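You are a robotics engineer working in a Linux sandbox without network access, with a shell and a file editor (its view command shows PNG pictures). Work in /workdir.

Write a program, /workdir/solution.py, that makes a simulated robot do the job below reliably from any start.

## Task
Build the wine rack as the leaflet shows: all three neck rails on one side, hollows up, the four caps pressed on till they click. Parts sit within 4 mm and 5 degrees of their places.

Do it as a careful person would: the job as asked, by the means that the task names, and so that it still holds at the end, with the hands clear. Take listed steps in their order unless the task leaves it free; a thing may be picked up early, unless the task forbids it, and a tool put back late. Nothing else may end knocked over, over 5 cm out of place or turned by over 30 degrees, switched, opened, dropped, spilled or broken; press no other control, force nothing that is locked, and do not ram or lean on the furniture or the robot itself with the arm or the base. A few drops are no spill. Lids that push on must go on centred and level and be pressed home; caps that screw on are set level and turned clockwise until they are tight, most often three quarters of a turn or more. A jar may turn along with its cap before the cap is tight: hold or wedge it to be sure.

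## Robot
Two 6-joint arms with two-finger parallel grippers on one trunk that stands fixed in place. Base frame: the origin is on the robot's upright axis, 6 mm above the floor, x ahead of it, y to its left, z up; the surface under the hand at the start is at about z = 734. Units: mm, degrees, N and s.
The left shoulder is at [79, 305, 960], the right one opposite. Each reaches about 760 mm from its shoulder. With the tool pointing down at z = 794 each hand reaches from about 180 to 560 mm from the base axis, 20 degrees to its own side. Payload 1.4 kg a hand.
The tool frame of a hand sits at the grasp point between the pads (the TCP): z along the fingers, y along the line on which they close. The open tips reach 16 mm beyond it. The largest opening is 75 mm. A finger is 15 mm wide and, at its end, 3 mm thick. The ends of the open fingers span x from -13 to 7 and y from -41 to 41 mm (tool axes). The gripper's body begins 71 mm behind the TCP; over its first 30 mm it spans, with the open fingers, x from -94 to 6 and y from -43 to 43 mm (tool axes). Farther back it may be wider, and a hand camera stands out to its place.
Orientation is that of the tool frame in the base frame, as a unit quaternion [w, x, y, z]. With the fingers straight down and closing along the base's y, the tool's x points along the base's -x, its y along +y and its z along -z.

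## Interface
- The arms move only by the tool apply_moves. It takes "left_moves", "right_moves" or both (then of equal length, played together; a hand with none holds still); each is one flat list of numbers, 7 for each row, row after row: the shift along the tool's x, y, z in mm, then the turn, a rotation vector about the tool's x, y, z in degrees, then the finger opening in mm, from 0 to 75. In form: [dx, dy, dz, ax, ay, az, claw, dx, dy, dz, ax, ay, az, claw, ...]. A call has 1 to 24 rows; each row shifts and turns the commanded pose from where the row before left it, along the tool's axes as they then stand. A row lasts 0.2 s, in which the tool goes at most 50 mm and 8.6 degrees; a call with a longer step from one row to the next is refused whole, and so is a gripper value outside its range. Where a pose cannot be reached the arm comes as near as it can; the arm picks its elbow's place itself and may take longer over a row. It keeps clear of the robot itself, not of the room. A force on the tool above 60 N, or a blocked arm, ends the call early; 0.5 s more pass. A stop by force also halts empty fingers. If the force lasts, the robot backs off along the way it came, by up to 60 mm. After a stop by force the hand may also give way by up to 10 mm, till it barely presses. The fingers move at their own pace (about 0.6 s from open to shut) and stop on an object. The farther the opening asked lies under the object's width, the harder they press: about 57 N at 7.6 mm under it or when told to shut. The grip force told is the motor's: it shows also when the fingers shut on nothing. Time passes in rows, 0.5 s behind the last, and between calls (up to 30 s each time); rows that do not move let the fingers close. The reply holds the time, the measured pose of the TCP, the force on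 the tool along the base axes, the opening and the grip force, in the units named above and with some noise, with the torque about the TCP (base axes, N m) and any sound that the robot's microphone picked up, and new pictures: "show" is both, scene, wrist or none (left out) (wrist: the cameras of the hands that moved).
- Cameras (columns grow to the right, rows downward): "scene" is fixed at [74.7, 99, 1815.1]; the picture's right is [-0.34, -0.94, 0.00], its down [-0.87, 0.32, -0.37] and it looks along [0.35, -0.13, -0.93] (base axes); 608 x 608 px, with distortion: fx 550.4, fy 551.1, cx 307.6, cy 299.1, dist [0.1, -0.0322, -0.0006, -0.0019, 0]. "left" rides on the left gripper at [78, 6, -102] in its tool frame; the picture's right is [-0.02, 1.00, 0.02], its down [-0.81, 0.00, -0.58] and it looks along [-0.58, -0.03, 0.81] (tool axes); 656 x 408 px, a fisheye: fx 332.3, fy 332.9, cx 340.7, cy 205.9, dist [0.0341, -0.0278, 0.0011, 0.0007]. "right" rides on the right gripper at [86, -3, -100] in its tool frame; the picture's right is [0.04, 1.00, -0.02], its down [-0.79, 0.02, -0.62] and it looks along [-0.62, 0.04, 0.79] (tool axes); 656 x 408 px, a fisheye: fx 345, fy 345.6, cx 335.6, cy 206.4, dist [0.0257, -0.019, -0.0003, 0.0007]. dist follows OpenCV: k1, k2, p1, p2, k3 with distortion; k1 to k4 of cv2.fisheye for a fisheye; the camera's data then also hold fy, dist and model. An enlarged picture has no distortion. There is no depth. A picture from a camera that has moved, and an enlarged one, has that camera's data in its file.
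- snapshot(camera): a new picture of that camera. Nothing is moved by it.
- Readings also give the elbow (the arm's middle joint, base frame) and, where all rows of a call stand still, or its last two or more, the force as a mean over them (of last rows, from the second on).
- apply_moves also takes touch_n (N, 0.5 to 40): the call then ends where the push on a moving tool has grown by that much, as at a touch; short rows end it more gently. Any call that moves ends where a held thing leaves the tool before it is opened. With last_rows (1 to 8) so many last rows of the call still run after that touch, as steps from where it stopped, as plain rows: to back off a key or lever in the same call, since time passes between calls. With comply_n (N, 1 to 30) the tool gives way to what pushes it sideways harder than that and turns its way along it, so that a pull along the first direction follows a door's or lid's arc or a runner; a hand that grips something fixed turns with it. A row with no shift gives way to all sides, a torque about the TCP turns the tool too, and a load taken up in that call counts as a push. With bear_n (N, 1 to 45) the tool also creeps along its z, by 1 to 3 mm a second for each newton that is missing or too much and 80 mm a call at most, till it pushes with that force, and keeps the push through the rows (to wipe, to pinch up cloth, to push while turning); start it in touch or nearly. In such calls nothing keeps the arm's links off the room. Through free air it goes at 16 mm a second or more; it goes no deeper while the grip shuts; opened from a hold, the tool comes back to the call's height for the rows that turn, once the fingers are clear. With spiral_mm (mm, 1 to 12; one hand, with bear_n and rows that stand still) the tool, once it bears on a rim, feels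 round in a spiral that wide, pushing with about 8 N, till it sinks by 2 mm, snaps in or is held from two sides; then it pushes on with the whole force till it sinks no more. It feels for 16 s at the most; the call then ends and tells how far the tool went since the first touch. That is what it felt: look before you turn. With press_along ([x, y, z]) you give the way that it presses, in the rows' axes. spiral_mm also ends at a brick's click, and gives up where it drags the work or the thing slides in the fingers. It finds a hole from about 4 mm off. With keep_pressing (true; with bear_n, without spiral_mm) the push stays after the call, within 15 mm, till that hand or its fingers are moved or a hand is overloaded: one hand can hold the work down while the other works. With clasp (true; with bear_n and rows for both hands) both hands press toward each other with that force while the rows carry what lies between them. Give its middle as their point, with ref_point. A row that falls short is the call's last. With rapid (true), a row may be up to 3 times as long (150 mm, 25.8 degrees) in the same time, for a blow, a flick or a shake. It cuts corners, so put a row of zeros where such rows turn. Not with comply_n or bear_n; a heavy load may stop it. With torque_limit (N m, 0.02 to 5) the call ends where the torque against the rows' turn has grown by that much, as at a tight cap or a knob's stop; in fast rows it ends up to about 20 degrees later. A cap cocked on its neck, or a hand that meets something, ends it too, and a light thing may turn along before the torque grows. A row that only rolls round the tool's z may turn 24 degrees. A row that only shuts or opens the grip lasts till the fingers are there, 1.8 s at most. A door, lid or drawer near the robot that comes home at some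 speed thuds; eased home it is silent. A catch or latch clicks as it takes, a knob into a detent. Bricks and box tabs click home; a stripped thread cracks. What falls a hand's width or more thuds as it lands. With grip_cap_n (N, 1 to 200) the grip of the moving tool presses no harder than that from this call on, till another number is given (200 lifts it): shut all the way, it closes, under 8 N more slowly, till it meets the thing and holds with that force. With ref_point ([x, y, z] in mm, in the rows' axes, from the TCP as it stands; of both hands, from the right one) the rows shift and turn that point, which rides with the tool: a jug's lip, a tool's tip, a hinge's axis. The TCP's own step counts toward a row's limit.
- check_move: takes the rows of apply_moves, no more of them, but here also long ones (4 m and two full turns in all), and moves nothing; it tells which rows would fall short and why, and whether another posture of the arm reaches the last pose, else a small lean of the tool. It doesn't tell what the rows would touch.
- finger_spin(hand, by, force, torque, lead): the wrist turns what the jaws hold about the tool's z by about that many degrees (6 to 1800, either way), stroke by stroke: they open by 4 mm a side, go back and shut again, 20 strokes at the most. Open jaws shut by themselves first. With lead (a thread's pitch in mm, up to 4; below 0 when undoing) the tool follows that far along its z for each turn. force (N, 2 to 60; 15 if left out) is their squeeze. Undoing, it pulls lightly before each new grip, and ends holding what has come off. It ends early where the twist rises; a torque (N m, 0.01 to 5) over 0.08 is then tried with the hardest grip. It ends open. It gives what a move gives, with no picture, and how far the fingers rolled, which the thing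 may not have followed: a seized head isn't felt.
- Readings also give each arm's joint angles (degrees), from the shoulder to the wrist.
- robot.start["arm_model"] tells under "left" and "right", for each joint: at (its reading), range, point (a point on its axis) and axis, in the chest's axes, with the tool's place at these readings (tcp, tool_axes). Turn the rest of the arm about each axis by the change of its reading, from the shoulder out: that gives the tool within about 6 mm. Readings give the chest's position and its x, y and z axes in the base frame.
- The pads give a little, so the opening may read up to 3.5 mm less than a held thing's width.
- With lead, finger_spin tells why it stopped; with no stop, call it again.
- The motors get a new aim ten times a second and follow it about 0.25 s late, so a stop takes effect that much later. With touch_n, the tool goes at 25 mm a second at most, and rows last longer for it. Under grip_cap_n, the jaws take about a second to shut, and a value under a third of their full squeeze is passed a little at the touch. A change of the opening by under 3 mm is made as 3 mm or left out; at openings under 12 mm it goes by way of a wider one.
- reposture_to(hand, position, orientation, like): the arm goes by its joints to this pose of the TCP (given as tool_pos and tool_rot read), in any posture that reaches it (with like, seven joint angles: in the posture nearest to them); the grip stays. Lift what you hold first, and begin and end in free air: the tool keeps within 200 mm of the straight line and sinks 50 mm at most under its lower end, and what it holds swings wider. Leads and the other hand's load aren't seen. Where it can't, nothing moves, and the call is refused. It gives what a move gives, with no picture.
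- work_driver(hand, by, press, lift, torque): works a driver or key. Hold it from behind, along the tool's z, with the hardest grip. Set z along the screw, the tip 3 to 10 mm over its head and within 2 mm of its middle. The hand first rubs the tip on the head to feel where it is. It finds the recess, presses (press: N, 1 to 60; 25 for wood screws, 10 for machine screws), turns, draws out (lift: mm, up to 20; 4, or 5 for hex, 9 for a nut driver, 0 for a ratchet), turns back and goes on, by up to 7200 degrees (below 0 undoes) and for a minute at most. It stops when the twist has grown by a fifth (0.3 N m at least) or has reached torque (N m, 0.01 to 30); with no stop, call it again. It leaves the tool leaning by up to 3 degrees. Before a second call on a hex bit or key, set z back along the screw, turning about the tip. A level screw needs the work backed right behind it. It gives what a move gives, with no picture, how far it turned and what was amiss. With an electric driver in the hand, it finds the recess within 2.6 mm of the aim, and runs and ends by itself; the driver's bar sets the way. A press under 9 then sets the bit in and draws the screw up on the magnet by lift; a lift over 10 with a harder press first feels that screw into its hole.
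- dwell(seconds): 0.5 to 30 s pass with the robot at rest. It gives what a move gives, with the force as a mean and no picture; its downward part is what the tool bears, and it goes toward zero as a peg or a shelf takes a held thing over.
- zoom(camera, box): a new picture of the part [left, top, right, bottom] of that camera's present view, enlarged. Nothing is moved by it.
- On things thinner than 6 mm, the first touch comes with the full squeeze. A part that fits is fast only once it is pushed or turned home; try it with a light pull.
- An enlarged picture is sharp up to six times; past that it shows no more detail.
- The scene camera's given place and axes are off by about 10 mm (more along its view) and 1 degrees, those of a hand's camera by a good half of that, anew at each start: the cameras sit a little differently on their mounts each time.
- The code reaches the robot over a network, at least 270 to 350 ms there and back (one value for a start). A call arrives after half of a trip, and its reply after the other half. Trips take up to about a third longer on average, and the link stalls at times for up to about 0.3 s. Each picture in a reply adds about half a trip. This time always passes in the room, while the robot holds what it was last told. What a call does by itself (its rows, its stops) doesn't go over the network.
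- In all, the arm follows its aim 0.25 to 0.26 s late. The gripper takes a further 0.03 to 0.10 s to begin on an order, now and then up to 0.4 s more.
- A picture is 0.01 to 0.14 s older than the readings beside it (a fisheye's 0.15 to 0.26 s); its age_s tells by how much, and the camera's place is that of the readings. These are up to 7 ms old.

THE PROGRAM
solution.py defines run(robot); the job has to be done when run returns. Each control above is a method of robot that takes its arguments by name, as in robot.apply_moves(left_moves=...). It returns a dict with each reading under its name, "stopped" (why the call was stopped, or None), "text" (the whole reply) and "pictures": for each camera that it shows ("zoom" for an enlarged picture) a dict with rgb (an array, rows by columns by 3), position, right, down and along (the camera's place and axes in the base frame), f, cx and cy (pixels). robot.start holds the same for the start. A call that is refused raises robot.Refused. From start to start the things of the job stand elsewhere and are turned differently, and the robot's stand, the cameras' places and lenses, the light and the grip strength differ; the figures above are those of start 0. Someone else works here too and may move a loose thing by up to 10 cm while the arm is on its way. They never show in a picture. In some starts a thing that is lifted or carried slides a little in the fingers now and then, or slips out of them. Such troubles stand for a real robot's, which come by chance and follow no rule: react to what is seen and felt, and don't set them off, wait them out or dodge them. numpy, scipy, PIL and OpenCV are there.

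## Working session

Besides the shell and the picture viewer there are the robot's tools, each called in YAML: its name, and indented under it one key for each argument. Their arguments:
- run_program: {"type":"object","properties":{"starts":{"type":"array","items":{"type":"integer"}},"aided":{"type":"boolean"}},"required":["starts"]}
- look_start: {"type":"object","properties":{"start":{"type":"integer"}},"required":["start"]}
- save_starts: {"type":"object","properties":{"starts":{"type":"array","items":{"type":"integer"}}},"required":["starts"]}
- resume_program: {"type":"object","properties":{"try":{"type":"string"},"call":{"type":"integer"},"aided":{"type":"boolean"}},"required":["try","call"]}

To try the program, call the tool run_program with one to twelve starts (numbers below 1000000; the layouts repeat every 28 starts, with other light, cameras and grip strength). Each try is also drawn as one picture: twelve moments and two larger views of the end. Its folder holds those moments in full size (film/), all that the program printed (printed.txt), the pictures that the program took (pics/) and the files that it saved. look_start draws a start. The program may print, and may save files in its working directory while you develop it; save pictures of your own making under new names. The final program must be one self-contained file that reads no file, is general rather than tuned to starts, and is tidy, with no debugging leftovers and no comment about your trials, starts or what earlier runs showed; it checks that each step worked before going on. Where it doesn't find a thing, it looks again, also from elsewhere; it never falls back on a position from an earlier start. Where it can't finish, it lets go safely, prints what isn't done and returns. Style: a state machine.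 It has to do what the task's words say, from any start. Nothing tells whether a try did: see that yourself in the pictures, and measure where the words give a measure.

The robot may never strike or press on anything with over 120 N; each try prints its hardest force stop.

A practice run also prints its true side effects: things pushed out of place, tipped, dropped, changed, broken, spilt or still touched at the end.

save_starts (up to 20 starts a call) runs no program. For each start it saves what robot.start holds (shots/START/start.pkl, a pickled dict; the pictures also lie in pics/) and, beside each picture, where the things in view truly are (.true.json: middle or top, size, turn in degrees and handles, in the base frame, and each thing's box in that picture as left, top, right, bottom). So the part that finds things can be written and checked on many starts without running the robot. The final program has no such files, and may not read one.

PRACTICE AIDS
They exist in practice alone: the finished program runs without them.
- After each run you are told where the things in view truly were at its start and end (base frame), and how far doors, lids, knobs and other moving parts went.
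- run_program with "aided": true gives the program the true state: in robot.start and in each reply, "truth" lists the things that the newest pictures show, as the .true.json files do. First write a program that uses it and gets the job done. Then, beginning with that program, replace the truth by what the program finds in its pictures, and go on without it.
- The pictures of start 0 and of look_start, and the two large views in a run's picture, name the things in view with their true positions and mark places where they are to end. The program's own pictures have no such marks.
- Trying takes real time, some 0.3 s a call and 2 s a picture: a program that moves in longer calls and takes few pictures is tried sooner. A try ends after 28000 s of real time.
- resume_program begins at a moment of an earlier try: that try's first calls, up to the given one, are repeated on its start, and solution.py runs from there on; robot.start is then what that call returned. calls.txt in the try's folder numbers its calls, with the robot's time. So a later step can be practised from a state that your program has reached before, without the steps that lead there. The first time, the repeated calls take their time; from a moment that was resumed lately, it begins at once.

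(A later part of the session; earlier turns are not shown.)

```bash
cd /workdir; cat src/00_head.py src/10_geometry.py src/20_shapes.py src/30_view.py
```

```text
"""Builds the wine rack of the leaflet with two soft arms and their hand cameras.

Outlines of the parts are fitted to the hand cameras' pictures. One Kalman filter holds
the places of all parts together with the errors of the arms' own readings, so every
picture sharpens both. A state machine (Job) works through the leaflet part by part.
Units are mm, degrees and N; poses are 4 x 4 matrices in the robot's base frame.
"""
import copy
import itertools
from collections import Counter
from dataclasses import dataclass
from functools import cached_property

import cv2
import numpy as np
from scipy import ndimage
from scipy.optimize import linear_sum_assignment
from scipy.sparse.csgraph import dijkstra
from scipy.spatial.transform import Rotation
# ---------------------------------------------------------------- rigid motions

X, Y, Z = np.eye(3)
RAD = np.pi / 180
inv = np.linalg.inv


def norm(v):
    return np.linalg.norm(v, axis=-1)


def unit(v):
    return v / (norm(v)[..., None] + 1e-12)


def shift(x=0., y=0., z=0.):
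    """Translation; arrays give a stack of poses."""
    p = np.stack(np.broadcast_arrays(x, y, z), -1)
    T = np.tile(np.eye(4), p.shape[:-1] + (1, 1))
    T[..., :3, 3] = p
    return T


def turn(axis, angle):
    """Rotation about 'x', 'y' or 'z'; an array of angles gives a stack of poses."""
    i, j = {'x': (1, 2), 'y': (2, 0), 'z': (0, 1)}[axis]
    c, s = np.cos(np.radians(angle)), np.sin(np.radians(angle))
    T = np.tile(np.eye(4), np.shape(angle) + (1, 1))
    T[..., i, i], T[..., i, j], T[..., j, i], T[..., j, j] = c, -s, s, c
    return T


def twist(v):
    """Pose from a shift and a rotation vector."""
    T = shift(*v[:3])
    T[:3, :3] = Rotation.from_rotvec(v[3:], degrees=True).as_matrix()
    return T


def untwist(T):
    return np.r_[T[:3, 3], Rotation.from_matrix(T[:3, :3]).as_rotvec(degrees=True)]


def carry(T, points):
    """The points moved by a pose, or by each of a stack of poses."""
    origin = T[:3, 3] if T.ndim == 2 else T[..., None, :3, 3]
    return np.asarray(points, float) @ np.swapaxes(T[..., :3, :3], -1, -2) + origin


def between(a, b, step):
    """Poses on the straight way from a (left out) to b, at most step mm or step / 5 degrees apart."""
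    motion = untwist(inv(a) @ b)
    n = int(max(norm(motion[:3]), 5 * norm(motion[3:])) / step) + 1
    return [a @ twist(motion * (i + 1) / n) for i in range(n)]


def flat(T, z=None):
    """The pose laid level, at its own height or at this one."""
    return shift(*T[:2, 3], T[2, 3] if z is None else z) @ turn('z', np.degrees(np.arctan2(T[1, 0], T[0, 0])))


def scaled(T, scale):
    return shift(*(scale - 1) * T[:3, 3]) @ T


def adjoint(T):
    """Maps a small motion in the frame T (mm, degrees) to a screw of the base frame."""
    R, A = T[:3, :3], np.zeros((6, 6))
    A[:3, :3], A[3:, 3:] = R, R * RAD
    A[:3, 3:] = np.cross(T[:3, 3], R.T).T * RAD
    return A


def grid(*axes):
    """All combinations of the given values, as one flat array for each axis."""
    return [a.ravel() for a in np.meshgrid(*axes, indexing='ij')]


def in_batches(function, items, size):
    """Applies a function to an array bit by bit, which saves memory."""
    return np.concatenate([[]] + [function(items[i:i + size]) for i in range(0, len(items), size)])


# ---------------------------------------------------------------- arm kinematics

SIDES, OTHER = {'left': 1, 'right': -1}, {'left': 'right', 'right': 'left'}
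FOOT = {side: np.array([60., 300 * sign, 960]) for side, sign in SIDES.items()}
SHOULDER, UPPER_ARM, FOREARM, CRANK, WRIST = 20., 264., 252.24, 13.76, 74.
TOOL = np.array([44., 0, 166.3])
JOINT_LOW = np.array([-148., -88, 27, -88, -88, -118])
JOINT_HIGH = np.array([148., 118, 175, 88, 88, 118])
LINK_WEIGHTS = np.array([13.7, 9.8, 4.9, 9.8])
JOINT_TRAVEL = np.array([7, 7, 6, 4, 3, 2])     # about how many mm a degree of each joint moves the hand


def joints_for(side, T):
    """Joint angles that put the tool at T; NaN where the arm is too short."""
    wrist = T[..., :3, 3] - T[..., :3, :3] @ TOOL - FOOT[side]
    azimuth = np.degrees(np.arctan2(wrist[..., 1], wrist[..., 0]))
    L = turn('z', -azimuth) @ T
    pitch = np.arctan2(L[..., 0, 2], L[..., 2, 2]) % (2 * np.pi)
    c, s = np.cos(pitch), np.sin(pitch)
    sway = np.arcsin(np.clip(L[..., 1, 2], -1, 1))
    roll = np.arctan2(s * L[..., 2, 1] - c * L[..., 0, 1], c * L[..., 0, 0] - s * L[..., 2, 0])
    r, z = norm(wrist[..., :2]) - SHOULDER - WRIST * s, wrist[..., 2] - WRIST * c
    cosine = (r * r + z * z - UPPER_ARM ** 2 - FOREARM ** 2) / (2 * UPPER_ARM * FOREARM)
    bend = np.arccos(np.where(np.abs(cosine) <= 1, cosine, np.nan))
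    lift = np.arctan2(r, z) - np.arctan2(FOREARM * np.sin(bend), UPPER_ARM + FOREARM * np.cos(bend))
    elbow = bend + CRANK * RAD
    return np.degrees(np.stack([azimuth * RAD, lift, elbow, pitch - lift - elbow, -sway, roll], -1))


def links_at(side, q):
    """The frames of the six joints and of the tool for the joint angles q."""
    q = np.moveaxis(q, -1, 0)
    steps = [shift(*FOOT[side]) @ turn('z', q[0]), shift(SHOULDER) @ turn('y', q[1]),
             shift(z=UPPER_ARM) @ turn('y', q[2] - CRANK), shift(z=FOREARM) @ turn('y', q[3] + CRANK),
             shift(z=WRIST) @ turn('x', q[4]), turn('z', q[5]), shift(*TOOL)]
    return list(itertools.accumulate(steps, np.matmul))


def joint_screws(links):
    """The screw by which a degree of each joint moves the hand, one to a column."""
    axes = [T[..., :3, i] * RAD for T, i in zip(links, (2, 1, 1, 1, 0, 2))]
    return np.stack([np.concatenate([np.cross(T[..., :3, 3], axis), axis], -1) for T, axis in zip(links, axes)], -1)


def weight_torques(links):
    """What the arm's own weight puts on joints 2 to 5, in N m."""
    points = [T[..., :3, 3] for T in links[1:5]]
    axes = [T[..., :3, i] for T, i in zip(links[1:], (1, 1, 1, 0))]
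    masses = np.array([(points[0] + points[1]) / 2, (points[1] + points[2]) / 2,
                       points[3], points[3] + 60 * links[5][..., :3, 2]])
    moments = [np.tensordot(LINK_WEIGHTS[j:], masses[j:] - point, 1) for j, point in enumerate(points)]
    return np.stack([np.cross(moment, axis)[..., 2] / 1000 for moment, axis in zip(moments, axes)], -1)


def joint_room(q):
    """Degrees left to the nearest joint limit; negative if out of reach."""
    return np.nan_to_num(np.minimum(q - JOINT_LOW, JOINT_HIGH - q).min(-1), nan=-90)


def tool_pose(x, y, z, yaw=0., tilt=0.):
    """Fingers down, the camera looking toward yaw, then the tips swung that way by tilt."""
    return shift(x, y, z) @ turn('z', yaw) @ turn('y', 180 - tilt)
# ---------------------------------------------------------------- shapes
# An edge is sampled in short pieces: [middle, direction times length, normal, normal].
# The normals are those of the two faces that meet there, times the faces' widths.

def straight_edge(a, b, normal_1, normal_2, step=6):
    a, b = np.asarray(a, float), np.asarray(b, float)
    n = max(1, round(norm(b - a) / step))
    return [[a + (i + .5) / n * (b - a), (b - a) / n, normal_1, normal_2] for i in range(n)]


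def round_edge(centre, radius, normal_1, normal_2, n=18):
    """A level circle; its normals are given as (outward, upward)."""
    spokes = turn('z', np.arange(n) * 360 / n)[:, :3, 0]
    return [[centre + radius * u, np.cross(Z, u) * 2 * np.pi * radius / n,
             normal_1[0] * u + normal_1[1] * Z, normal_2[0] * u + normal_2[1] * Z] for u in spokes]


def outside(excess):
    """Signed distance to a box, from a point's excess over it along each axis."""
    return norm(np.maximum(excess, 0)) + np.minimum(excess.max(-1), 0)


class Bar:
    """A flat-bottomed solid along x whose top follows the heights zs."""

    def __init__(self, xs, zs, width):
        self.xs, self.zs = np.array(xs, float), np.array(zs, float)
        self.low = np.array([xs[0], -width / 2, 0])
        self.high = np.array([xs[-1], width / 2, max(zs)])
        corners = np.c_[np.r_[xs[0], xs, xs[-1]], np.zeros(len(xs) + 2), np.r_[0, zs, 0]]
        sides = np.roll(corners, -1, 0) - corners
        normals, half = np.cross(sides, Y), width / 2 * Y
        self.edges = []
        for i, (corner, side, normal) in enumerate(zip(corners, sides, normals)):
            for out in (half, -half):
                self.edges += straight_edge(corner + out, corner + side + out,
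                                            unit(normal) * width, unit(out) * min(zs))
            if unit(normal) @ unit(normals[i - 1]) < .85:
                self.edges += straight_edge(corner - half, corner + half, unit(normal) * min(zs),
                                            unit(normals[i - 1]) * min(zs), 4 + width / 100)

    def hides(self, points, rays, reach):
        a, b = (self.low - points) / rays, (self.high - points) / rays
        enter = np.maximum(np.minimum(a, b).max(1), 1)
        leave = np.minimum(np.maximum(a, b).min(1), reach)
        hit = (enter < leave) & ((points[:, 2] < self.high[2] - 1.5) | (rays[:, 2] < 0))    # the holes' rims show
        inner = points[hit, None] + rays[hit, None] * np.linspace(enter[hit], leave[hit], 9).T[..., None]
        hit[hit] = (inner[..., 2] < np.interp(inner[..., 0], self.xs, self.zs)).any(1)
        return hit

    def distance(self, points):
        return outside(np.maximum(self.low - points, points - self.high))


class Rod:
    """An upright round solid with a profile of (radius, height) that narrows at the top.

    A small crease says that its circles show only where they bound it.
    """

    def __init__(self, profile, x=0, y=0, crease=1., facets=24):
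        self.axis, profile = np.array([x, y, 0.]), np.array(profile, float)
        self.radius, self.bottom, self.top = profile[:, 0].max(), profile[0, 1], profile[-1, 1]
        self.foot, self.shoulder = profile[profile[:, 0] == self.radius, 1]
        sides = np.diff(profile, axis=0)
        normals = np.vstack([[0, -20], np.c_[sides[:, 1], -sides[:, 0]], [0, profile[-1, 0]]])
        self.edges = []
        for (radius, z), below, above in zip(profile, normals, normals[1:]):
            self.edges += round_edge(self.axis + z * Z, radius, crease * below, crease * above)
        for a, b, normal in zip(profile, profile[1:], unit(normals[1:]) / 100):
            for angle in np.arange(facets) * 360 / facets:
                here, before, after = (np.array([turn('z', angle + k * 180 / facets)[:3, 0], Z])
                                       for k in (0, -1, 1))
                self.edges += straight_edge(self.axis + a @ here, self.axis + b @ here,
                                            normal @ before, normal @ after, 5)

    def hides(self, points, rays, reach):
        points = points - self.axis
        a, b = (self.foot - points[:, 2]) / rays[:, 2], (self.shoulder - points[:, 2]) / rays[:, 2]
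        enter, leave = np.maximum(np.minimum(a, b), .7), np.minimum(np.maximum(a, b), reach)
        nearest = np.clip(-(points * rays)[:, :2].sum(1) / (rays ** 2)[:, :2].sum(1), enter, leave)
        return (enter < leave) & (norm((points + rays * nearest[:, None])[:, :2]) < .98 * self.radius)

    def distance(self, points):
        z = points[..., 2]
        return outside(np.stack([norm((points - self.axis)[..., :2]) - self.radius,
                                 np.maximum(self.bottom - z, z - self.top)], -1))


@dataclass
class Moved:
    """A solid at another pose."""
    solid: object
    pose: np.ndarray

    def hides(self, points, rays, reach):
        return self.solid.hides(carry(inv(self.pose), points), rays @ self.pose[:3, :3], reach)

    def distance(self, points):
        return self.solid.distance(carry(inv(self.pose), points))


class Shape:
    """A part at its nominal size; the origin is the middle of its underside."""

    def __init__(self, size, solids, holes=()):
        self.size, self.solids = np.array(size, float), solids
        rims = [round_edge(np.array([x, 0, size[2] - 1.2]), 6.25, (-1, 2.5), (-1, 2.5)) for x in holes]
        self.edges = np.concatenate([solid.edges for solid in solids] + rims)

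    @cached_property
    def box(self):
        return np.transpose(grid((-.5, .5), (-.5, .5), (0, 1))) * self.size


class Fallen(Shape):
    """The shape of a kind after a quarter turn: a bar rolls about its x, a round part falls along it."""

    def __init__(self, before):
        shape, self.before, self.rolls = SHAPES[before], before, before not in ROUND
        rotation = turn('z', 0 if self.rolls else 90) @ turn('x', 90)
        box = carry(rotation, shape.box)
        self.size, self.pose = np.ptp(box, axis=0), shift(*-box.mean(0)[:2], -box[:, 2].min()) @ rotation
        self.solids = [Moved(solid, self.pose) for solid in shape.solids]
        self.edges = shape.edges @ rotation[:3, :3].T
        self.edges[:, 0] += self.pose[:3, 3]

    @property
    def righted(self):
        """Where it is let go to stand as before. Near the table the hand can only take it past its tipping point."""
        _, width, height = SHAPES[self.before].size
        slant = turn('x', .65 * (self.before not in UPRIGHTS) * np.degrees(np.arctan2(width, height)))
        return shift(y=-width / 2) @ slant @ shift(y=width / 2) @ inv(self.pose)


PEG_X, PEG_Y, PEG_RADIUS, PEG_LENGTH = 112., 80., 6., 58.
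BOARD, RAIL, SLEEVE, TIE, CAP = 18., 34., 70., 12., 22.
CORNERS = [(i * PEG_X, j * PEG_Y) for i in (-1, 1) for j in (-1, 1)]


def peg(foot, x=0, y=0):
    top = foot + PEG_LENGTH
    return Rod([(PEG_RADIUS, foot), (PEG_RADIUS, top - 1.8), (PEG_RADIUS - 1.8, top)], x, y)


def rail(radius, depth):
    """A rail with two round hollows of this radius and depth."""
    x = radius * np.sin(np.linspace(-1, 1, 11) * np.arccos(1 - depth / radius))
    z = RAIL - depth + radius - np.sqrt(radius ** 2 - x ** 2)
    bar = Bar(np.r_[-130, x - 50, x + 50, 130], np.r_[RAIL, z, z, RAIL], 22)
    return Shape((260, 22, RAIL), [bar], (-PEG_X, PEG_X))


RAILS, UPRIGHTS = ('neck rail', 'bottle rail'), ('lower upright', 'upper upright')
BARS, ROUND = (*RAILS, 'side tie'), (*UPRIGHTS, 'cap')
KIT = {'base': 1, **dict.fromkeys(RAILS, 3), **dict.fromkeys(UPRIGHTS, 4), 'side tie': 2, 'cap': 4}
SHAPES = {
    'base': Shape((270, 194, BOARD + PEG_LENGTH), [Bar((-134.5, 134.5), (17.5, 17.5), 193)]
                  + [peg(BOARD, x, y) for x, y in CORNERS]),
    'neck rail': rail(17, 10),
    'bottle rail': rail(40, 16),
    **dict.fromkeys(UPRIGHTS, Shape((22, 22, SLEEVE + PEG_LENGTH),
                                    [Rod([(10.9, 0), (10.9, SLEEVE - 1), (9.9, SLEEVE)]), peg(SLEEVE)])),
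    'side tie': Shape((194, 22, TIE), [Bar((-97, 97), (TIE, TIE), 22)], (-PEG_Y, PEG_Y)),
    'cap': Shape((26, 26, CAP), [Rod([(10.6, 0), (12.75, 4), (12.75, 15), (6, CAP)], crease=.001)]),
}
SHAPES.update({'fallen ' + kind: Fallen(kind) for kind in BARS + ROUND})
SHAPES.update({'upturned ' + kind: Fallen('fallen ' + kind) for kind in RAILS})
FALLEN = [kind for kind in SHAPES if kind not in KIT]


def proper(kind):
    """The kind that a part is when it stands as it should."""
    return proper(SHAPES[kind].before) if kind in FALLEN else kind


@dataclass(eq=False)
class Seat:
    """A place in the rack: its pose in the base's frame, and how far the pegs stand above that."""
    kind: str
    anchor: np.ndarray
    depth: float
    part: object = None


def leaflet():
    """The steps of the leaflet in their order, each a list of seats."""
    steps, stub = [], PEG_LENGTH - RAIL
    for tier, z in enumerate(BOARD + (RAIL + SLEEVE) * np.arange(3)):
        if tier:
            steps.append([Seat(UPRIGHTS[tier - 1], shift(x, y, z - SLEEVE), stub) for x, y in CORNERS])
        steps.append([Seat(kind, shift(0, y, z), PEG_LENGTH) for kind, y in zip(RAILS, (-PEG_Y, PEG_Y))])
    steps.append([Seat('side tie', shift(x, 0, z + RAIL) @ turn('z', 90), stub) for x in (-PEG_X, PEG_X)])
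    return steps + [[Seat('cap', shift(x, y, z + RAIL + TIE), stub - TIE) for x, y in CORNERS]]


# The shelf and the pedestals that the arms stand on.
SHELF, SHELF_PLACE = Bar((-140, 156), (60, 60), 920), np.array([0, 0, 812.])
PEDESTALS = [Rod([(60, 872), (60, 1020)], *foot[:2]) for foot in FOOT.values()]

# Balls that fill the upper arm, the forearm and the wrist: x, y, z and radius in the frame of each link.
ARM_BALLS = {1: [(0, 0, z, 42) for z in (0, 53, 106, 159, 212)],
             2: [(0, 0, 0, 50), (-25, 0, 55, 48), (-18, 0, 110, 40), (-10, 0, 160, 38), (0, 0, 210, 40)],
             3: [(0, 0, 0, 46), (0, 0, 40, 38), (-62, 0, 50, 38), (-62, 0, 78, 38)]}

# Cross-sections of a finger in the tool frame: z, front x, rear x, thickness.
FINGER = np.array([[16, 6, -5, 3], [-13.8, 6, -32, 8], [-36, 6, -60, 17], [-50, 6, -97, 23], [-90, 6, -97, 26]])


def finger_corners(sign, gap):
    """For each cross-section: inner front, inner rear, outer rear and outer front corner."""
    return np.array([[(x, sign * (gap / 2 + y), z) for x, y in ((front, 0), (rear, 0), (rear, thick), (front, thick))]
                     for z, front, rear, thick in FINGER])


def finger_edges(gap):
    """The edges that bound the fingers as their own camera sees them."""
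    lines = np.array([[(5.6, 2.39, 16), (5.72, 7.67, -13.8)], [(5.72, 7.67, -13.8), (5.9, 19.35, -42)],
                      [(-2.9, -.71, 16), (-55.2, 2.47, -42)]]) + gap / 2 * Y
    return np.concatenate([straight_edge(a, b, X, -X, 3)[1:-1] for a, b in np.r_[lines, lines * (1, -1, 1)]])
# ---------------------------------------------------------------- pictures

def read_pose(reply, side):
    T = shift(*reply[side + '_tool_pos'])
    T[:3, :3] = Rotation.from_quat(np.roll(reply[side + '_tool_rot'], -1)).as_matrix()
    return T


class View:
    """A picture of a hand camera, with the hand's readings at that time."""

    def __init__(self, side, picture, reply):
        self.side, self.rgb = side, picture['rgb']
        self.reading, self.gap = read_pose(reply, side), reply[side + '_finger_gap']
        self.focal = np.array([picture['f'], picture.get('fy', picture['f'])])
        self.centre = np.array([picture['cx'], picture['cy']])
        self.size = np.array(self.rgb.shape[1::-1])
        self.fisheye = np.r_[picture['dist'][::-1], 1] if picture.get('model') == 'fisheye' else None
        self.pose = shift(*picture['position'])
        self.pose[:3, :3] = Rotation.from_matrix(
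            np.c_[picture['right'], picture['down'], picture['along']]).as_matrix()
        self.grain = np.percentile(norm(np.diff(cv2.GaussianBlur(self.rgb.astype(np.float32), (0, 0), 1), axis=1)), 40)
        self.open = np.ones(self.rgb.shape[:2], bool)
        self.bare = None

    def pixels(self, points):
        """Where points of the camera's frame show in the picture."""
        if self.fisheye is None:
            return points[..., :2] / np.maximum(points[..., 2:], 1) * self.focal + self.centre
        r = norm(points[..., :2]) + 1e-9
        angle = np.minimum(np.arctan2(r, points[..., 2]), 1.5)
        stretch = angle * np.polyval(self.fisheye, angle ** 2) / r
        return points[..., :2] * stretch[..., None] * self.focal + self.centre

    def project(self, points):
        return self.pixels(carry(inv(self.pose), points))

    def lookup(self, image, uv, *layer):
        """Values of a map over the picture at the pixels uv; zero outside."""
        inside = ((uv >= 0) & (uv <= self.size - 1)).all(-1)
        i = np.clip(uv + .5, 0, self.size - 1).astype(int)
        return image[(*layer, i[..., 1], i[..., 0])] * inside

    def mask_hand(self, mount):
        """Closes the pixels that show the hand itself or lie outside the lens."""
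        closed = np.zeros(self.open.shape, np.uint8)
        half = max(45, self.gap / 2 + 27)
        pieces = [np.transpose(grid((6, -90), (-half, half), (-62, -95)))]
        for sign in (-1, 1):
            corners = finger_corners(sign, self.gap)
            pieces += [corners[i:i + 2].reshape(-1, 3) for i in range(len(FINGER) - 1)]
        for corners in pieces:
            points = np.linspace(corners[:, None], corners[None], 5).reshape(-1, 3)
            uv = np.clip(self.pixels(carry(inv(mount), points)), -2e4, 2e4)
            cv2.fillConvexPoly(closed, cv2.convexHull(uv.round().astype(np.int32)), 1)
        if self.fisheye is not None:
            regions, _ = ndimage.label(self.rgb.max(2) < 6)
            closed[np.isin(regions, regions[[0, 0, -1, -1], [0, -1, 0, -1]]) & (regions > 0)] = 1
        self.open = cv2.distanceTransform(1 - closed, cv2.DIST_L2, 3) > self.focal[0] / 85
        self.open[:3] = self.open[-3:] = self.open[:, :3] = self.open[:, -3:] = False

    def colour(self):
        """Brightness and two colour differences, weighted for finding edges. Shadows are lifted as the grain allows."""
        rgb, lift = self.rgb.astype(np.float32), 1 / float(np.clip(self.grain, .45, 1)) - 1
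        r, g, b = np.moveaxis(rgb + lift * 30 * np.tanh(rgb / 30), 2, 0)
        return np.dstack([.35 * r + .5 * g + .15 * b, 1.5 * (r - g), .7 * (g - b)])

    def redness(self):
        smooth = cv2.GaussianBlur(self.rgb.astype(np.float32), (0, 0), .8) + 6
        return np.log(smooth[..., 0] / smooth[..., 1])

    @cached_property
    def edge_maps(self):
        """How well each pixel lies on an edge of each of 8 directions: sharp, and smeared."""
        smooth = cv2.GaussianBlur(self.colour(), (0, 0), .7)
        gx, gy = cv2.Sobel(smooth, -1, 1, 0) / 8, cv2.Sobel(smooth, -1, 0, 1) / 8
        xx, xy, yy = (gx * gx).sum(2), (gx * gy).sum(2), (gy * gy).sum(2)
        sharp, smeared, width = [], [], max(2, self.focal[0] / 250)
        for c, s in turn('z', np.arange(8) * 22.5)[:, :2, 0].astype(np.float32):
            along = np.abs(c * c * xx + 2 * c * s * xy + s * s * yy)
            edge = np.maximum(np.sqrt(np.abs(xx + yy - along)) - 1.5 * np.sqrt(along), 0) ** 2
            edge = (255 * edge / (edge + 16)).astype(np.uint8) * self.open
            sharp.append(edge)
            smeared.append(cv2.GaussianBlur(cv2.dilate(cv2.blur(edge, (2, 2)), np.ones((5, 5))), (0, 0), width))
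        return np.array(sharp), np.array(smeared)

    def edge_support(self, uv, direction, smeared=False):
        layer = np.round(np.arctan2(direction[..., 1], direction[..., 0]) * 8 / np.pi).astype(int) % 8
        return self.lookup(self.edge_maps[int(smeared)], uv, layer) / 255

    def edges_across(self, uv, direction, reach, keep=5):
        """The clearest edges on a line across each outline piece: offsets, and trust from 0 to 1."""
        normal = direction[:, ::-1] * (-1, 1)
        steps = np.arange(-reach - 2, reach + 2.1, .5)
        line = uv[:, None] + steps[:, None] * normal[:, None]
        spacing, colour = max(1, self.focal[0] / 500), self.colour()
        profile = np.mean([cv2.remap(colour, (line + k * spacing * direction[:, None]).astype(np.float32), None,
                                     cv2.INTER_CUBIC, borderMode=cv2.BORDER_REPLICATE) for k in range(-2, 3)], 0)
        slope = 2 * norm(ndimage.gaussian_filter1d(profile, 1.4, axis=1, order=1))
        before, here, after = slope[:, 3:-5], slope[:, 4:-4], slope[:, 5:-3]
        peak = (here > before) & (here >= after) & (here > 1.5)
        offset = steps[4:-4] + peak * .25 * (before - after) / np.minimum(before - 2 * here + after, -1e-6)
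        best = np.argsort(-(peak * here), axis=1)[:, :keep]
        trust = peak * here ** 2 / (here ** 2 + 20)
        return np.take_along_axis(offset, best, 1), np.take_along_axis(trust, best, 1)


def visible_pieces(edges, eyes, focal):
    """Which edge pieces show from each eye (in the shape's frame), and which of them bound it."""
    a, b = (eyes @ edges[:, k].T - (edges[:, 0] * edges[:, k]).sum(1) for k in (2, 3))
    bounding = a * b < 0
    return bounding | (np.minimum(a, b) * focal > 2.5 * (eyes ** 2).sum(-1)[..., None]), bounding


def hidden_by(solids, eye, points):
    """Which points lie behind the solids, all in the solids' frame."""
    rays, reach = unit(eye - points) + 1e-9, norm(eye - points)
    return np.any([solid.hides(points, rays, reach) for solid in solids], 0)
```

```bash
cd /workdir; cat src/40_world.py
```

```text
# ---------------------------------------------------------------- the estimate of the world

TABLE_HEIGHT = 735.
SCALE, TABLE = 0, 1

# What is unknown about each arm, with its spread before any picture is taken.
ARM_UNKNOWNS = {
    'offset': [1.8, 1.2, 2, 3.5, 3, 2.7],       # of each joint's reading
    'sag': [.1, .3, .6, .8],                    # of joints 2 to 5, degrees for each N m
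    'play': [.11],                              # of joint 1, which no weight holds to one side
    'trim': [20, 12, 10, .5, .8, 1.3],          # a rigid motion that makes up for these at the fingertips
    'limit': [1.],                              # of what the trim may ask of a joint, round TRIM_LIMIT
    'tool': [.7, .7, 1, .3, .3, 0],
    'mount': [5, 5, 8, .6, .6, .6],             # of the camera
    'drift': [.4, .4, .4, .08, .08, .08],       # whatever else changes with the posture
}
TRIM_LIMIT = 8.5
FADING = {'play': 40, 'drift': 200}             # mm of travel after which these are new
ON_TABLE = np.array([1, 1, 0, 0, 0, .5])    # how a thing can shift on the table
IN_FINGERS = np.array([.5, .02, 2, .05, .8, .05])   # and how between the pads, mostly downward


@dataclass(eq=False)
class Part:
    kind: str
    states: slice
    holder: object = 'table'    # 'table', the side of a hand, or the base
    anchor: np.ndarray = None   # the pose in the holder's frame, which the states correct
    troubles: int = 0
    detours: int = 0


@dataclass
class Outline:
    """The edge pieces that a picture should show, one row for each."""
    owner: np.ndarray       # index of the part; the fingers come last
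    uv: np.ndarray
    direction: np.ndarray
    length: np.ndarray      # pixels
    zoom: np.ndarray        # pixels for each mm
    bounding: np.ndarray
    jacobian: np.ndarray    # of uv by the states

    @property
    def normal(self):
        return self.direction[:, ::-1] * (-1, 1)

    @property
    def across(self):
        """How far each state moves each piece across itself."""
        return np.einsum('ni,nij->nj', self.normal, self.jacobian)


class World:
    """Kalman filter over the kit's scale, the table's height, the arms' errors and the parts' poses."""

    def __init__(self, readings):
        self.x, self.cov = np.zeros(0), np.zeros((0, 0))
        self.extend([.05, 12])
        self.arm = {side: {name: self.extend(spread) for name, spread in ARM_UNKNOWNS.items()} for side in SIDES}
        self.readings, self.mounts, self.table_redness, self.parts = dict(readings), {}, {}, []
        self.random = np.random.default_rng(0)
        for side, x, z in itertools.product(SIDES, (300, 450), (790, 950)):     # straight ahead, the tips read true
            tool, J = self.hand_frame(side, tool_pose(x, FOOT[side][1], z))
            self.correct((inv(adjoint(tool)) @ J)[:3], np.zeros(3), 2.5)

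    def extend(self, spread):
        n = len(self.x)
        self.x, self.cov = np.r_[self.x, np.zeros(len(spread))], np.pad(self.cov, (0, len(spread)))
        self.cov[n:, n:] = np.diag(np.square(spread))
        return slice(n, len(self.x))

    def correct(self, J, errors, noise):
        gain = self.cov @ J.T @ inv(J @ self.cov @ J.T + noise ** 2 * np.eye(len(J)))
        self.x, self.cov = self.x + gain @ errors, self.cov - gain @ J @ self.cov

    @property
    def scale(self):
        return 1 + self.x[SCALE]

    @property
    def table(self):
        return TABLE_HEIGHT + self.x[TABLE]

    def moved(self, side, reading):
        """Takes a hand's new reading; errors that belong to the old posture fade."""
        step = untwist(inv(self.readings[side]) @ reading)
        self.readings[side] = reading
        for name, travel in FADING.items():
            states, keep = self.arm[side][name], np.exp(-(norm(step[:3]) + 3 * norm(step[3:])) / travel)
            self.x[states] *= keep
            self.cov[states] *= keep
            self.cov[:, states] *= keep
            self.cov[states, states] += np.diag(np.square(ARM_UNKNOWNS[name])) * (1 - keep ** 2)

    def joint_errors(self, side, q, x):
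        """What to add to the joints' readings q, by the states x. Either may be a stack."""
        arm, links = self.arm[side], links_at(side, q)
        trim = np.linalg.solve(joint_screws(links), adjoint(shift(*FOOT[side])) @ x[..., arm['trim'], None])[..., 0]
        excess = np.abs(trim).max(-1, keepdims=True) / (TRIM_LIMIT + x[..., arm['limit']])
        errors = x[..., arm['offset']] + trim / np.maximum(excess, 1)
        errors[..., :1] += x[..., arm['play']]
        errors[..., 1:5] += x[..., arm['sag']] * weight_torques(links)
        return errors

    def tool_error(self, side):
        return twist(self.x[self.arm[side]['tool']] + self.x[self.arm[side]['drift']])

    def links(self, side, q):
        """Where the joints and the tool truly are when the joints read q."""
        links = links_at(side, q + self.joint_errors(side, q, self.x))
        return links[:6] + [links[6] @ self.tool_error(side)]

    def joints(self, side, poses):
        """What the joints read when the tool is truly at these poses."""
        q = joints_for(side, poses @ inv(self.tool_error(side)))
        near = joint_room(q) > -20
        true = q[near]
        for _ in range(4):
            q[near] = true - self.joint_errors(side, q[near], self.x)
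        return q

    def hand_frame(self, side, reading):
        """The true pose of a tool that reads so, and its screw for each state."""
        arm, q = self.arm[side], joints_for(side, reading)
        links, errors = self.links(side, q), self.joint_errors(side, q, self.x + np.eye(len(self.x)) / 1000)
        J = joint_screws(links) @ (errors - errors[SCALE]).T * 1000
        J[:, arm['tool']] = J[:, arm['drift']] = adjoint(links[6])
        return links[6], J

    def hand(self, side):
        return self.hand_frame(side, self.readings[side])[0]

    def mount(self, side):
        return self.mounts[side] @ twist(self.x[self.arm[side]['mount']])

    def part_frame(self, part):
        """The pose of a part, and its screw for each state."""
        anchor = part.anchor
        if part.holder == 'table':
            T, J = shift(z=self.table), np.zeros((6, len(self.x)))
            J[2, TABLE] = 1
        elif part.holder in SIDES:
            T, J = self.hand_frame(part.holder, self.readings[part.holder])
        else:
            T, J = self.part_frame(part.holder)
            J[:3, SCALE] += T[:3, :3] @ anchor[:3, 3]
            anchor = scaled(anchor, self.scale)
        T = T @ anchor @ twist(self.x[part.states])
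        J[:, part.states] = adjoint(T)
        return T, J

    def pose(self, part):
        return self.part_frame(part)[0]

    def add(self, kind, pose, spread):
        part = Part(kind, self.extend([0] * 6))
        self.parts.append(part)
        self.lay(part, pose, spread)
        return part

    def lay(self, part, pose, spread):
        self.attach(part, 'table', shift(z=-self.table) @ pose)
        self.loosen(part, spread)

    def attach(self, part, holder, anchor):
        part.holder, part.anchor = holder, anchor
        self.x[part.states] = self.cov[part.states] = self.cov[:, part.states] = 0

    def loosen(self, part, spread, frame=None):
        """The part may have moved by this spread: along the base's axes, or in the given frame."""
        pose = self.pose(part)
        A = inv(adjoint(pose)) @ adjoint(shift(*pose[:3, 3]) if frame is None else frame) * spread
        self.cov[part.states, part.states] += A @ A.T

    def fuse(self, part, twin):
        """Takes two estimates of one part to be the same."""
        for noise in (5, .1):
            (A, by_part), (B, by_twin) = self.part_frame(part), self.part_frame(twin)
            errors = untwist(inv(A) @ B @ turn('z', 180 * (A[:3, 0] @ B[:3, 0] < 0)))
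            self.correct(inv(adjoint(A)) @ (by_part - by_twin), errors, noise)

    def grip(self, part):
        """The pose of the tool that holds a part, in the part's frame."""
        return inv(part.anchor @ twist(self.x[part.states]))

    def resting(self, but=None):
        """The kind and the pose of each part that is not in a hand."""
        return [(part.kind, self.pose(part)) for part in self.parts if part is not but and part.holder not in SIDES]

    def distance(self, points, things, limit=80.):
        """How far the points are from the nearest of these things, up to a limit."""
        flat = points.reshape(-1, 3)
        distance, (x, y, z) = np.full(len(flat), limit), flat.T.copy()
        for kind, pose in things:
            box = carry(pose, SHAPES[kind].box * self.scale)
            low, high = box.min(0) - limit, box.max(0) + limit
            near = np.flatnonzero((x > low[0]) & (x < high[0]) & (y > low[1]) & (y < high[1]) & (z < high[2]))
            local = carry(inv(pose), flat[near]) / self.scale
            for solid in SHAPES[kind].solids:
                distance[near] = np.minimum(distance[near], solid.distance(local) * self.scale)
        return distance.reshape(points.shape[:-1])

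    def hidden(self, eye, points):
        hidden = hidden_by([SHELF], eye - SHELF_PLACE, points - SHELF_PLACE)
        for part in self.parts:
            into = inv(self.pose(part))
            hidden |= hidden_by(SHAPES[part.kind].solids, carry(into, eye) / self.scale, carry(into, points) / self.scale)
        return hidden

    def outline(self, view):
        """Puts the view at its estimated pose and lists the edges that it should show.

        While no part is known these are the fingers' edges, which tell where the camera sits.
        """
        hand, by_hand = self.hand_frame(view.side, view.reading)
        view.pose = hand @ self.mount(view.side)
        eye, by_camera = view.pose[:3, 3], by_hand.copy()
        by_camera[:, self.arm[view.side]['mount']] = adjoint(view.pose)
        bodies = [(SHAPES[part.kind].edges, self.scale, *self.part_frame(part)) for part in self.parts]
        if not bodies:
            bodies.append((finger_edges(view.gap), 1, hand, by_hand))
        rows = []
        for index, (edges, scale, T, _) in enumerate(bodies):
            shown, bounding = visible_pieces(edges, carry(inv(T), eye) / scale, view.focal[0])
            arm, piece = np.moveaxis(edges[shown, :2] @ T[:3, :3].T, 1, 0)
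            rows.append(np.c_[np.full(len(arm), index), bounding[shown], T[:3, 3] + scale * arm, scale * piece,
                              arm * (index < len(self.parts))])
        rows = np.concatenate(rows)
        pale = np.array([part.kind != 'cap' for part in self.parts] + [False])[rows[:, 0].astype(int)]
        rows[pale, 4] = np.maximum(rows[pale, 4], self.table + 1)     # their feet are lost in their shadows
        keep = view.lookup(view.open, view.project(rows[:, 2:5]))
        keep[keep] = ~self.hidden(eye, rows[keep, 2:5])
        rows = rows[keep | (rows[:, 0] == len(self.parts))]
        owner, points = rows[:, 0].astype(int), rows[:, 2:5]
        uv = view.project(points)
        by_point = np.stack([view.project(points + .01 * axis) - uv for axis in (X, Y, Z)], -1) * 100
        piece = (by_point @ rows[:, 5:8, None])[..., 0]
        by_screw = np.concatenate([by_point, np.cross(points[:, None], by_point)], -1)
        jacobian = np.zeros((len(uv), 2, len(self.x)))
        for index, body in enumerate(bodies):
            jacobian[owner == index] = by_screw[owner == index] @ (body[3] - by_camera)
        jacobian[..., SCALE] += (by_point @ rows[:, 8:11, None])[..., 0]
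        return Outline(owner, uv, unit(piece), norm(piece), view.focal[0] / norm(points - eye), rows[:, 1] > 0, jacobian)

    def rough_fit(self, view, outline):
        """Searches the likely states for those that lay the outline on edges of the picture."""
        values, vectors = np.linalg.eigh(self.cov)
        root = vectors * np.sqrt(np.maximum(values, 0))
        weight = outline.length * (.3 + outline.bounding)
        weight /= np.sqrt(np.bincount(outline.owner, weight))[outline.owner]
        weight /= weight.sum()
        shares, sizes, modes = np.linalg.svd(outline.across @ root * np.sqrt(weight)[:, None], full_matrices=False)
        telling = shares ** 2 @ (sizes ** 2 / (sizes ** 2 + .3))
        pieces = self.random.choice(len(weight), 300, p=(weight + telling / telling.sum()) / 2)
        root = root @ modes[:12].T
        motions, best = np.concatenate(outline.jacobian[pieces] @ root), np.zeros_like(root[:1])
        for width in (1.3, .7, .4, .25, .15, .08):
            tries = np.r_[best, self.random.normal(self.random.choice(best, 800), width)]
            uv = outline.uv[pieces] + (tries @ motions.T).reshape(len(tries), -1, 2)
            score = view.edge_support(uv, outline.direction[pieces], True).mean(1) - .002 * (tries ** 2).sum(1)
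            best = tries[np.argsort(-score)[:20]]
        self.x = self.x + root @ best[0]

    def prepare(self, view):
        """Tells a view where it was taken, and which pixels show the hand and the bare table."""
        view.pose = self.hand_frame(view.side, view.reading)[0] @ self.mount(view.side)
        view.mask_hand(self.mount(view.side))
        view.bare = ndimage.binary_erosion(view.redness() < self.table_redness[view.side])

    def observe(self, view, doubt=0):
        """Fits the states to a picture, with so many times more drift than usual. Gives its agreement."""
        self.moved(view.side, view.reading)
        drift = self.arm[view.side]['drift']
        self.cov[drift, drift] += np.diag(np.square(ARM_UNKNOWNS['drift'])) * doubt ** 2
        prior, information, blur = self.x.copy(), np.zeros_like(self.cov), None
        for final in (2, .8, .6, .6):
            outline = self.outline(view)
            if len(outline.uv) < 4:
                break
            if blur is None:
                spread = np.sqrt(((outline.jacobian[::3] @ self.cov) * outline.jacobian[::3]).sum((1, 2)))
                blur = np.clip(np.percentile(spread, 98) * .7, 1, view.focal[0] / 100)
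                if blur > view.focal[0] / 140:
                    self.rough_fit(view, outline)
                    outline = self.outline(view)
            information = self.settle(view, outline, prior, blur, min(blur, final))
            blur = min(blur, final)
        self.cov = np.linalg.solve(np.eye(len(prior)) + self.cov @ information, self.cov)
        self.cov = (self.cov + self.cov.T) / 2
        return self.agreement(view)

    def track(self, view, parts):
        """Observes a view, letting these parts have shifted ever farther till they fit. Gives their shares."""
        self.moved(view.side, view.reading)
        prior, fits, unsure = (self.x, self.cov), [], parts
        enough = [.55 if part.kind == 'cap' else .75 for part in parts]     # gloss blurs a cap's rim
        for doubt, times in enumerate((.7, 4, 12, 12)):
            self.x, self.cov = (values.copy() for values in prior)
            for part in parts:
                spread, frame = (IN_FINGERS, flat(self.hand(part.holder))) if part.holder in SIDES else (ON_TABLE, None)
                if not isinstance(part.holder, Part):
                    self.loosen(part, spread * (times if part in unsure else .7), frame)
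            agreement = self.observe(view, min(doubt, 2))
            shares = np.array([agreement[part][1] for part in parts])
            fits.append((shares.sum() - .1 * doubt ** .5, self.x, self.cov, shares))
            if all(shares > enough):
                break
            if not doubt:
                unsure = list(itertools.compress(parts, shares <= enough))
        _, self.x, self.cov, shares = max(fits, key=lambda fit: fit[0])
        return shares

    def settle(self, view, outline, prior, first_blur, last_blur):
        """Draws the outline onto the edges near it, ever more choosily. Gives the information gained."""
        offset, trust = view.edges_across(outline.uv, outline.direction, round(2.5 * first_blur + 1))
        J = outline.across
        used = np.flatnonzero(J.any(0))
        J, start, link = J[:, used], self.x[used], self.cov[:, used]
        worth = np.minimum(outline.length, 12) * (.5 + .5 * outline.bounding) / 5
        worth /= np.sqrt(1 + np.bincount(outline.owner, worth) / 100)[outline.owner]
        for blur in np.geomspace(first_blur, last_blur, 6):
            near = trust * np.exp(-.5 * ((offset - (J @ (self.x[used] - start))[:, None]) / blur) ** 2)
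            total = near.sum(1) + 1e-9
            weight = worth * total / (total + .25) * min(1, 1.5 / blur) ** 2
            H = J.T @ (J * weight[:, None])
            pull = J.T @ (weight * (near * offset).sum(1) / total) + H @ (start - prior[used])
            self.x = prior + link @ np.linalg.solve(np.eye(len(used)) + H @ link[used], pull)
        information = np.zeros_like(self.cov)
        information[np.ix_(used, used)] = H
        return information

    def agreement(self, view):
        """For each part, with all that it carries: the pixels of outline that should show, and the share that does.

        The share is that along the part's worst axis, as the sides of a bar say nothing about its ends.
        """
        outline = self.outline(view)
        if not len(outline.uv):
            return {part: (0, 0) for part in self.parts}
        offset, trust = view.edges_across(outline.uv, outline.direction, 3)
        found = ((np.abs(offset).T < np.maximum(1.3, .5 * outline.zoom)) & (trust.T > .1 + .1 * outline.bounding)).any(0)
        weight, agreement = outline.length * (.5 + .5 * outline.bounding), {}
        for part in self.parts:
            motions = unit(np.swapaxes(outline.jacobian[..., part.states][..., :3], 1, 2))
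            facing = weight[:, None] * (motions * outline.normal[:, None]).sum(2) ** 2
            agreement[part] = facing.sum(0).max(), ((found @ facing + 8) / (facing.sum(0) + 10)).min()
        return agreement
```

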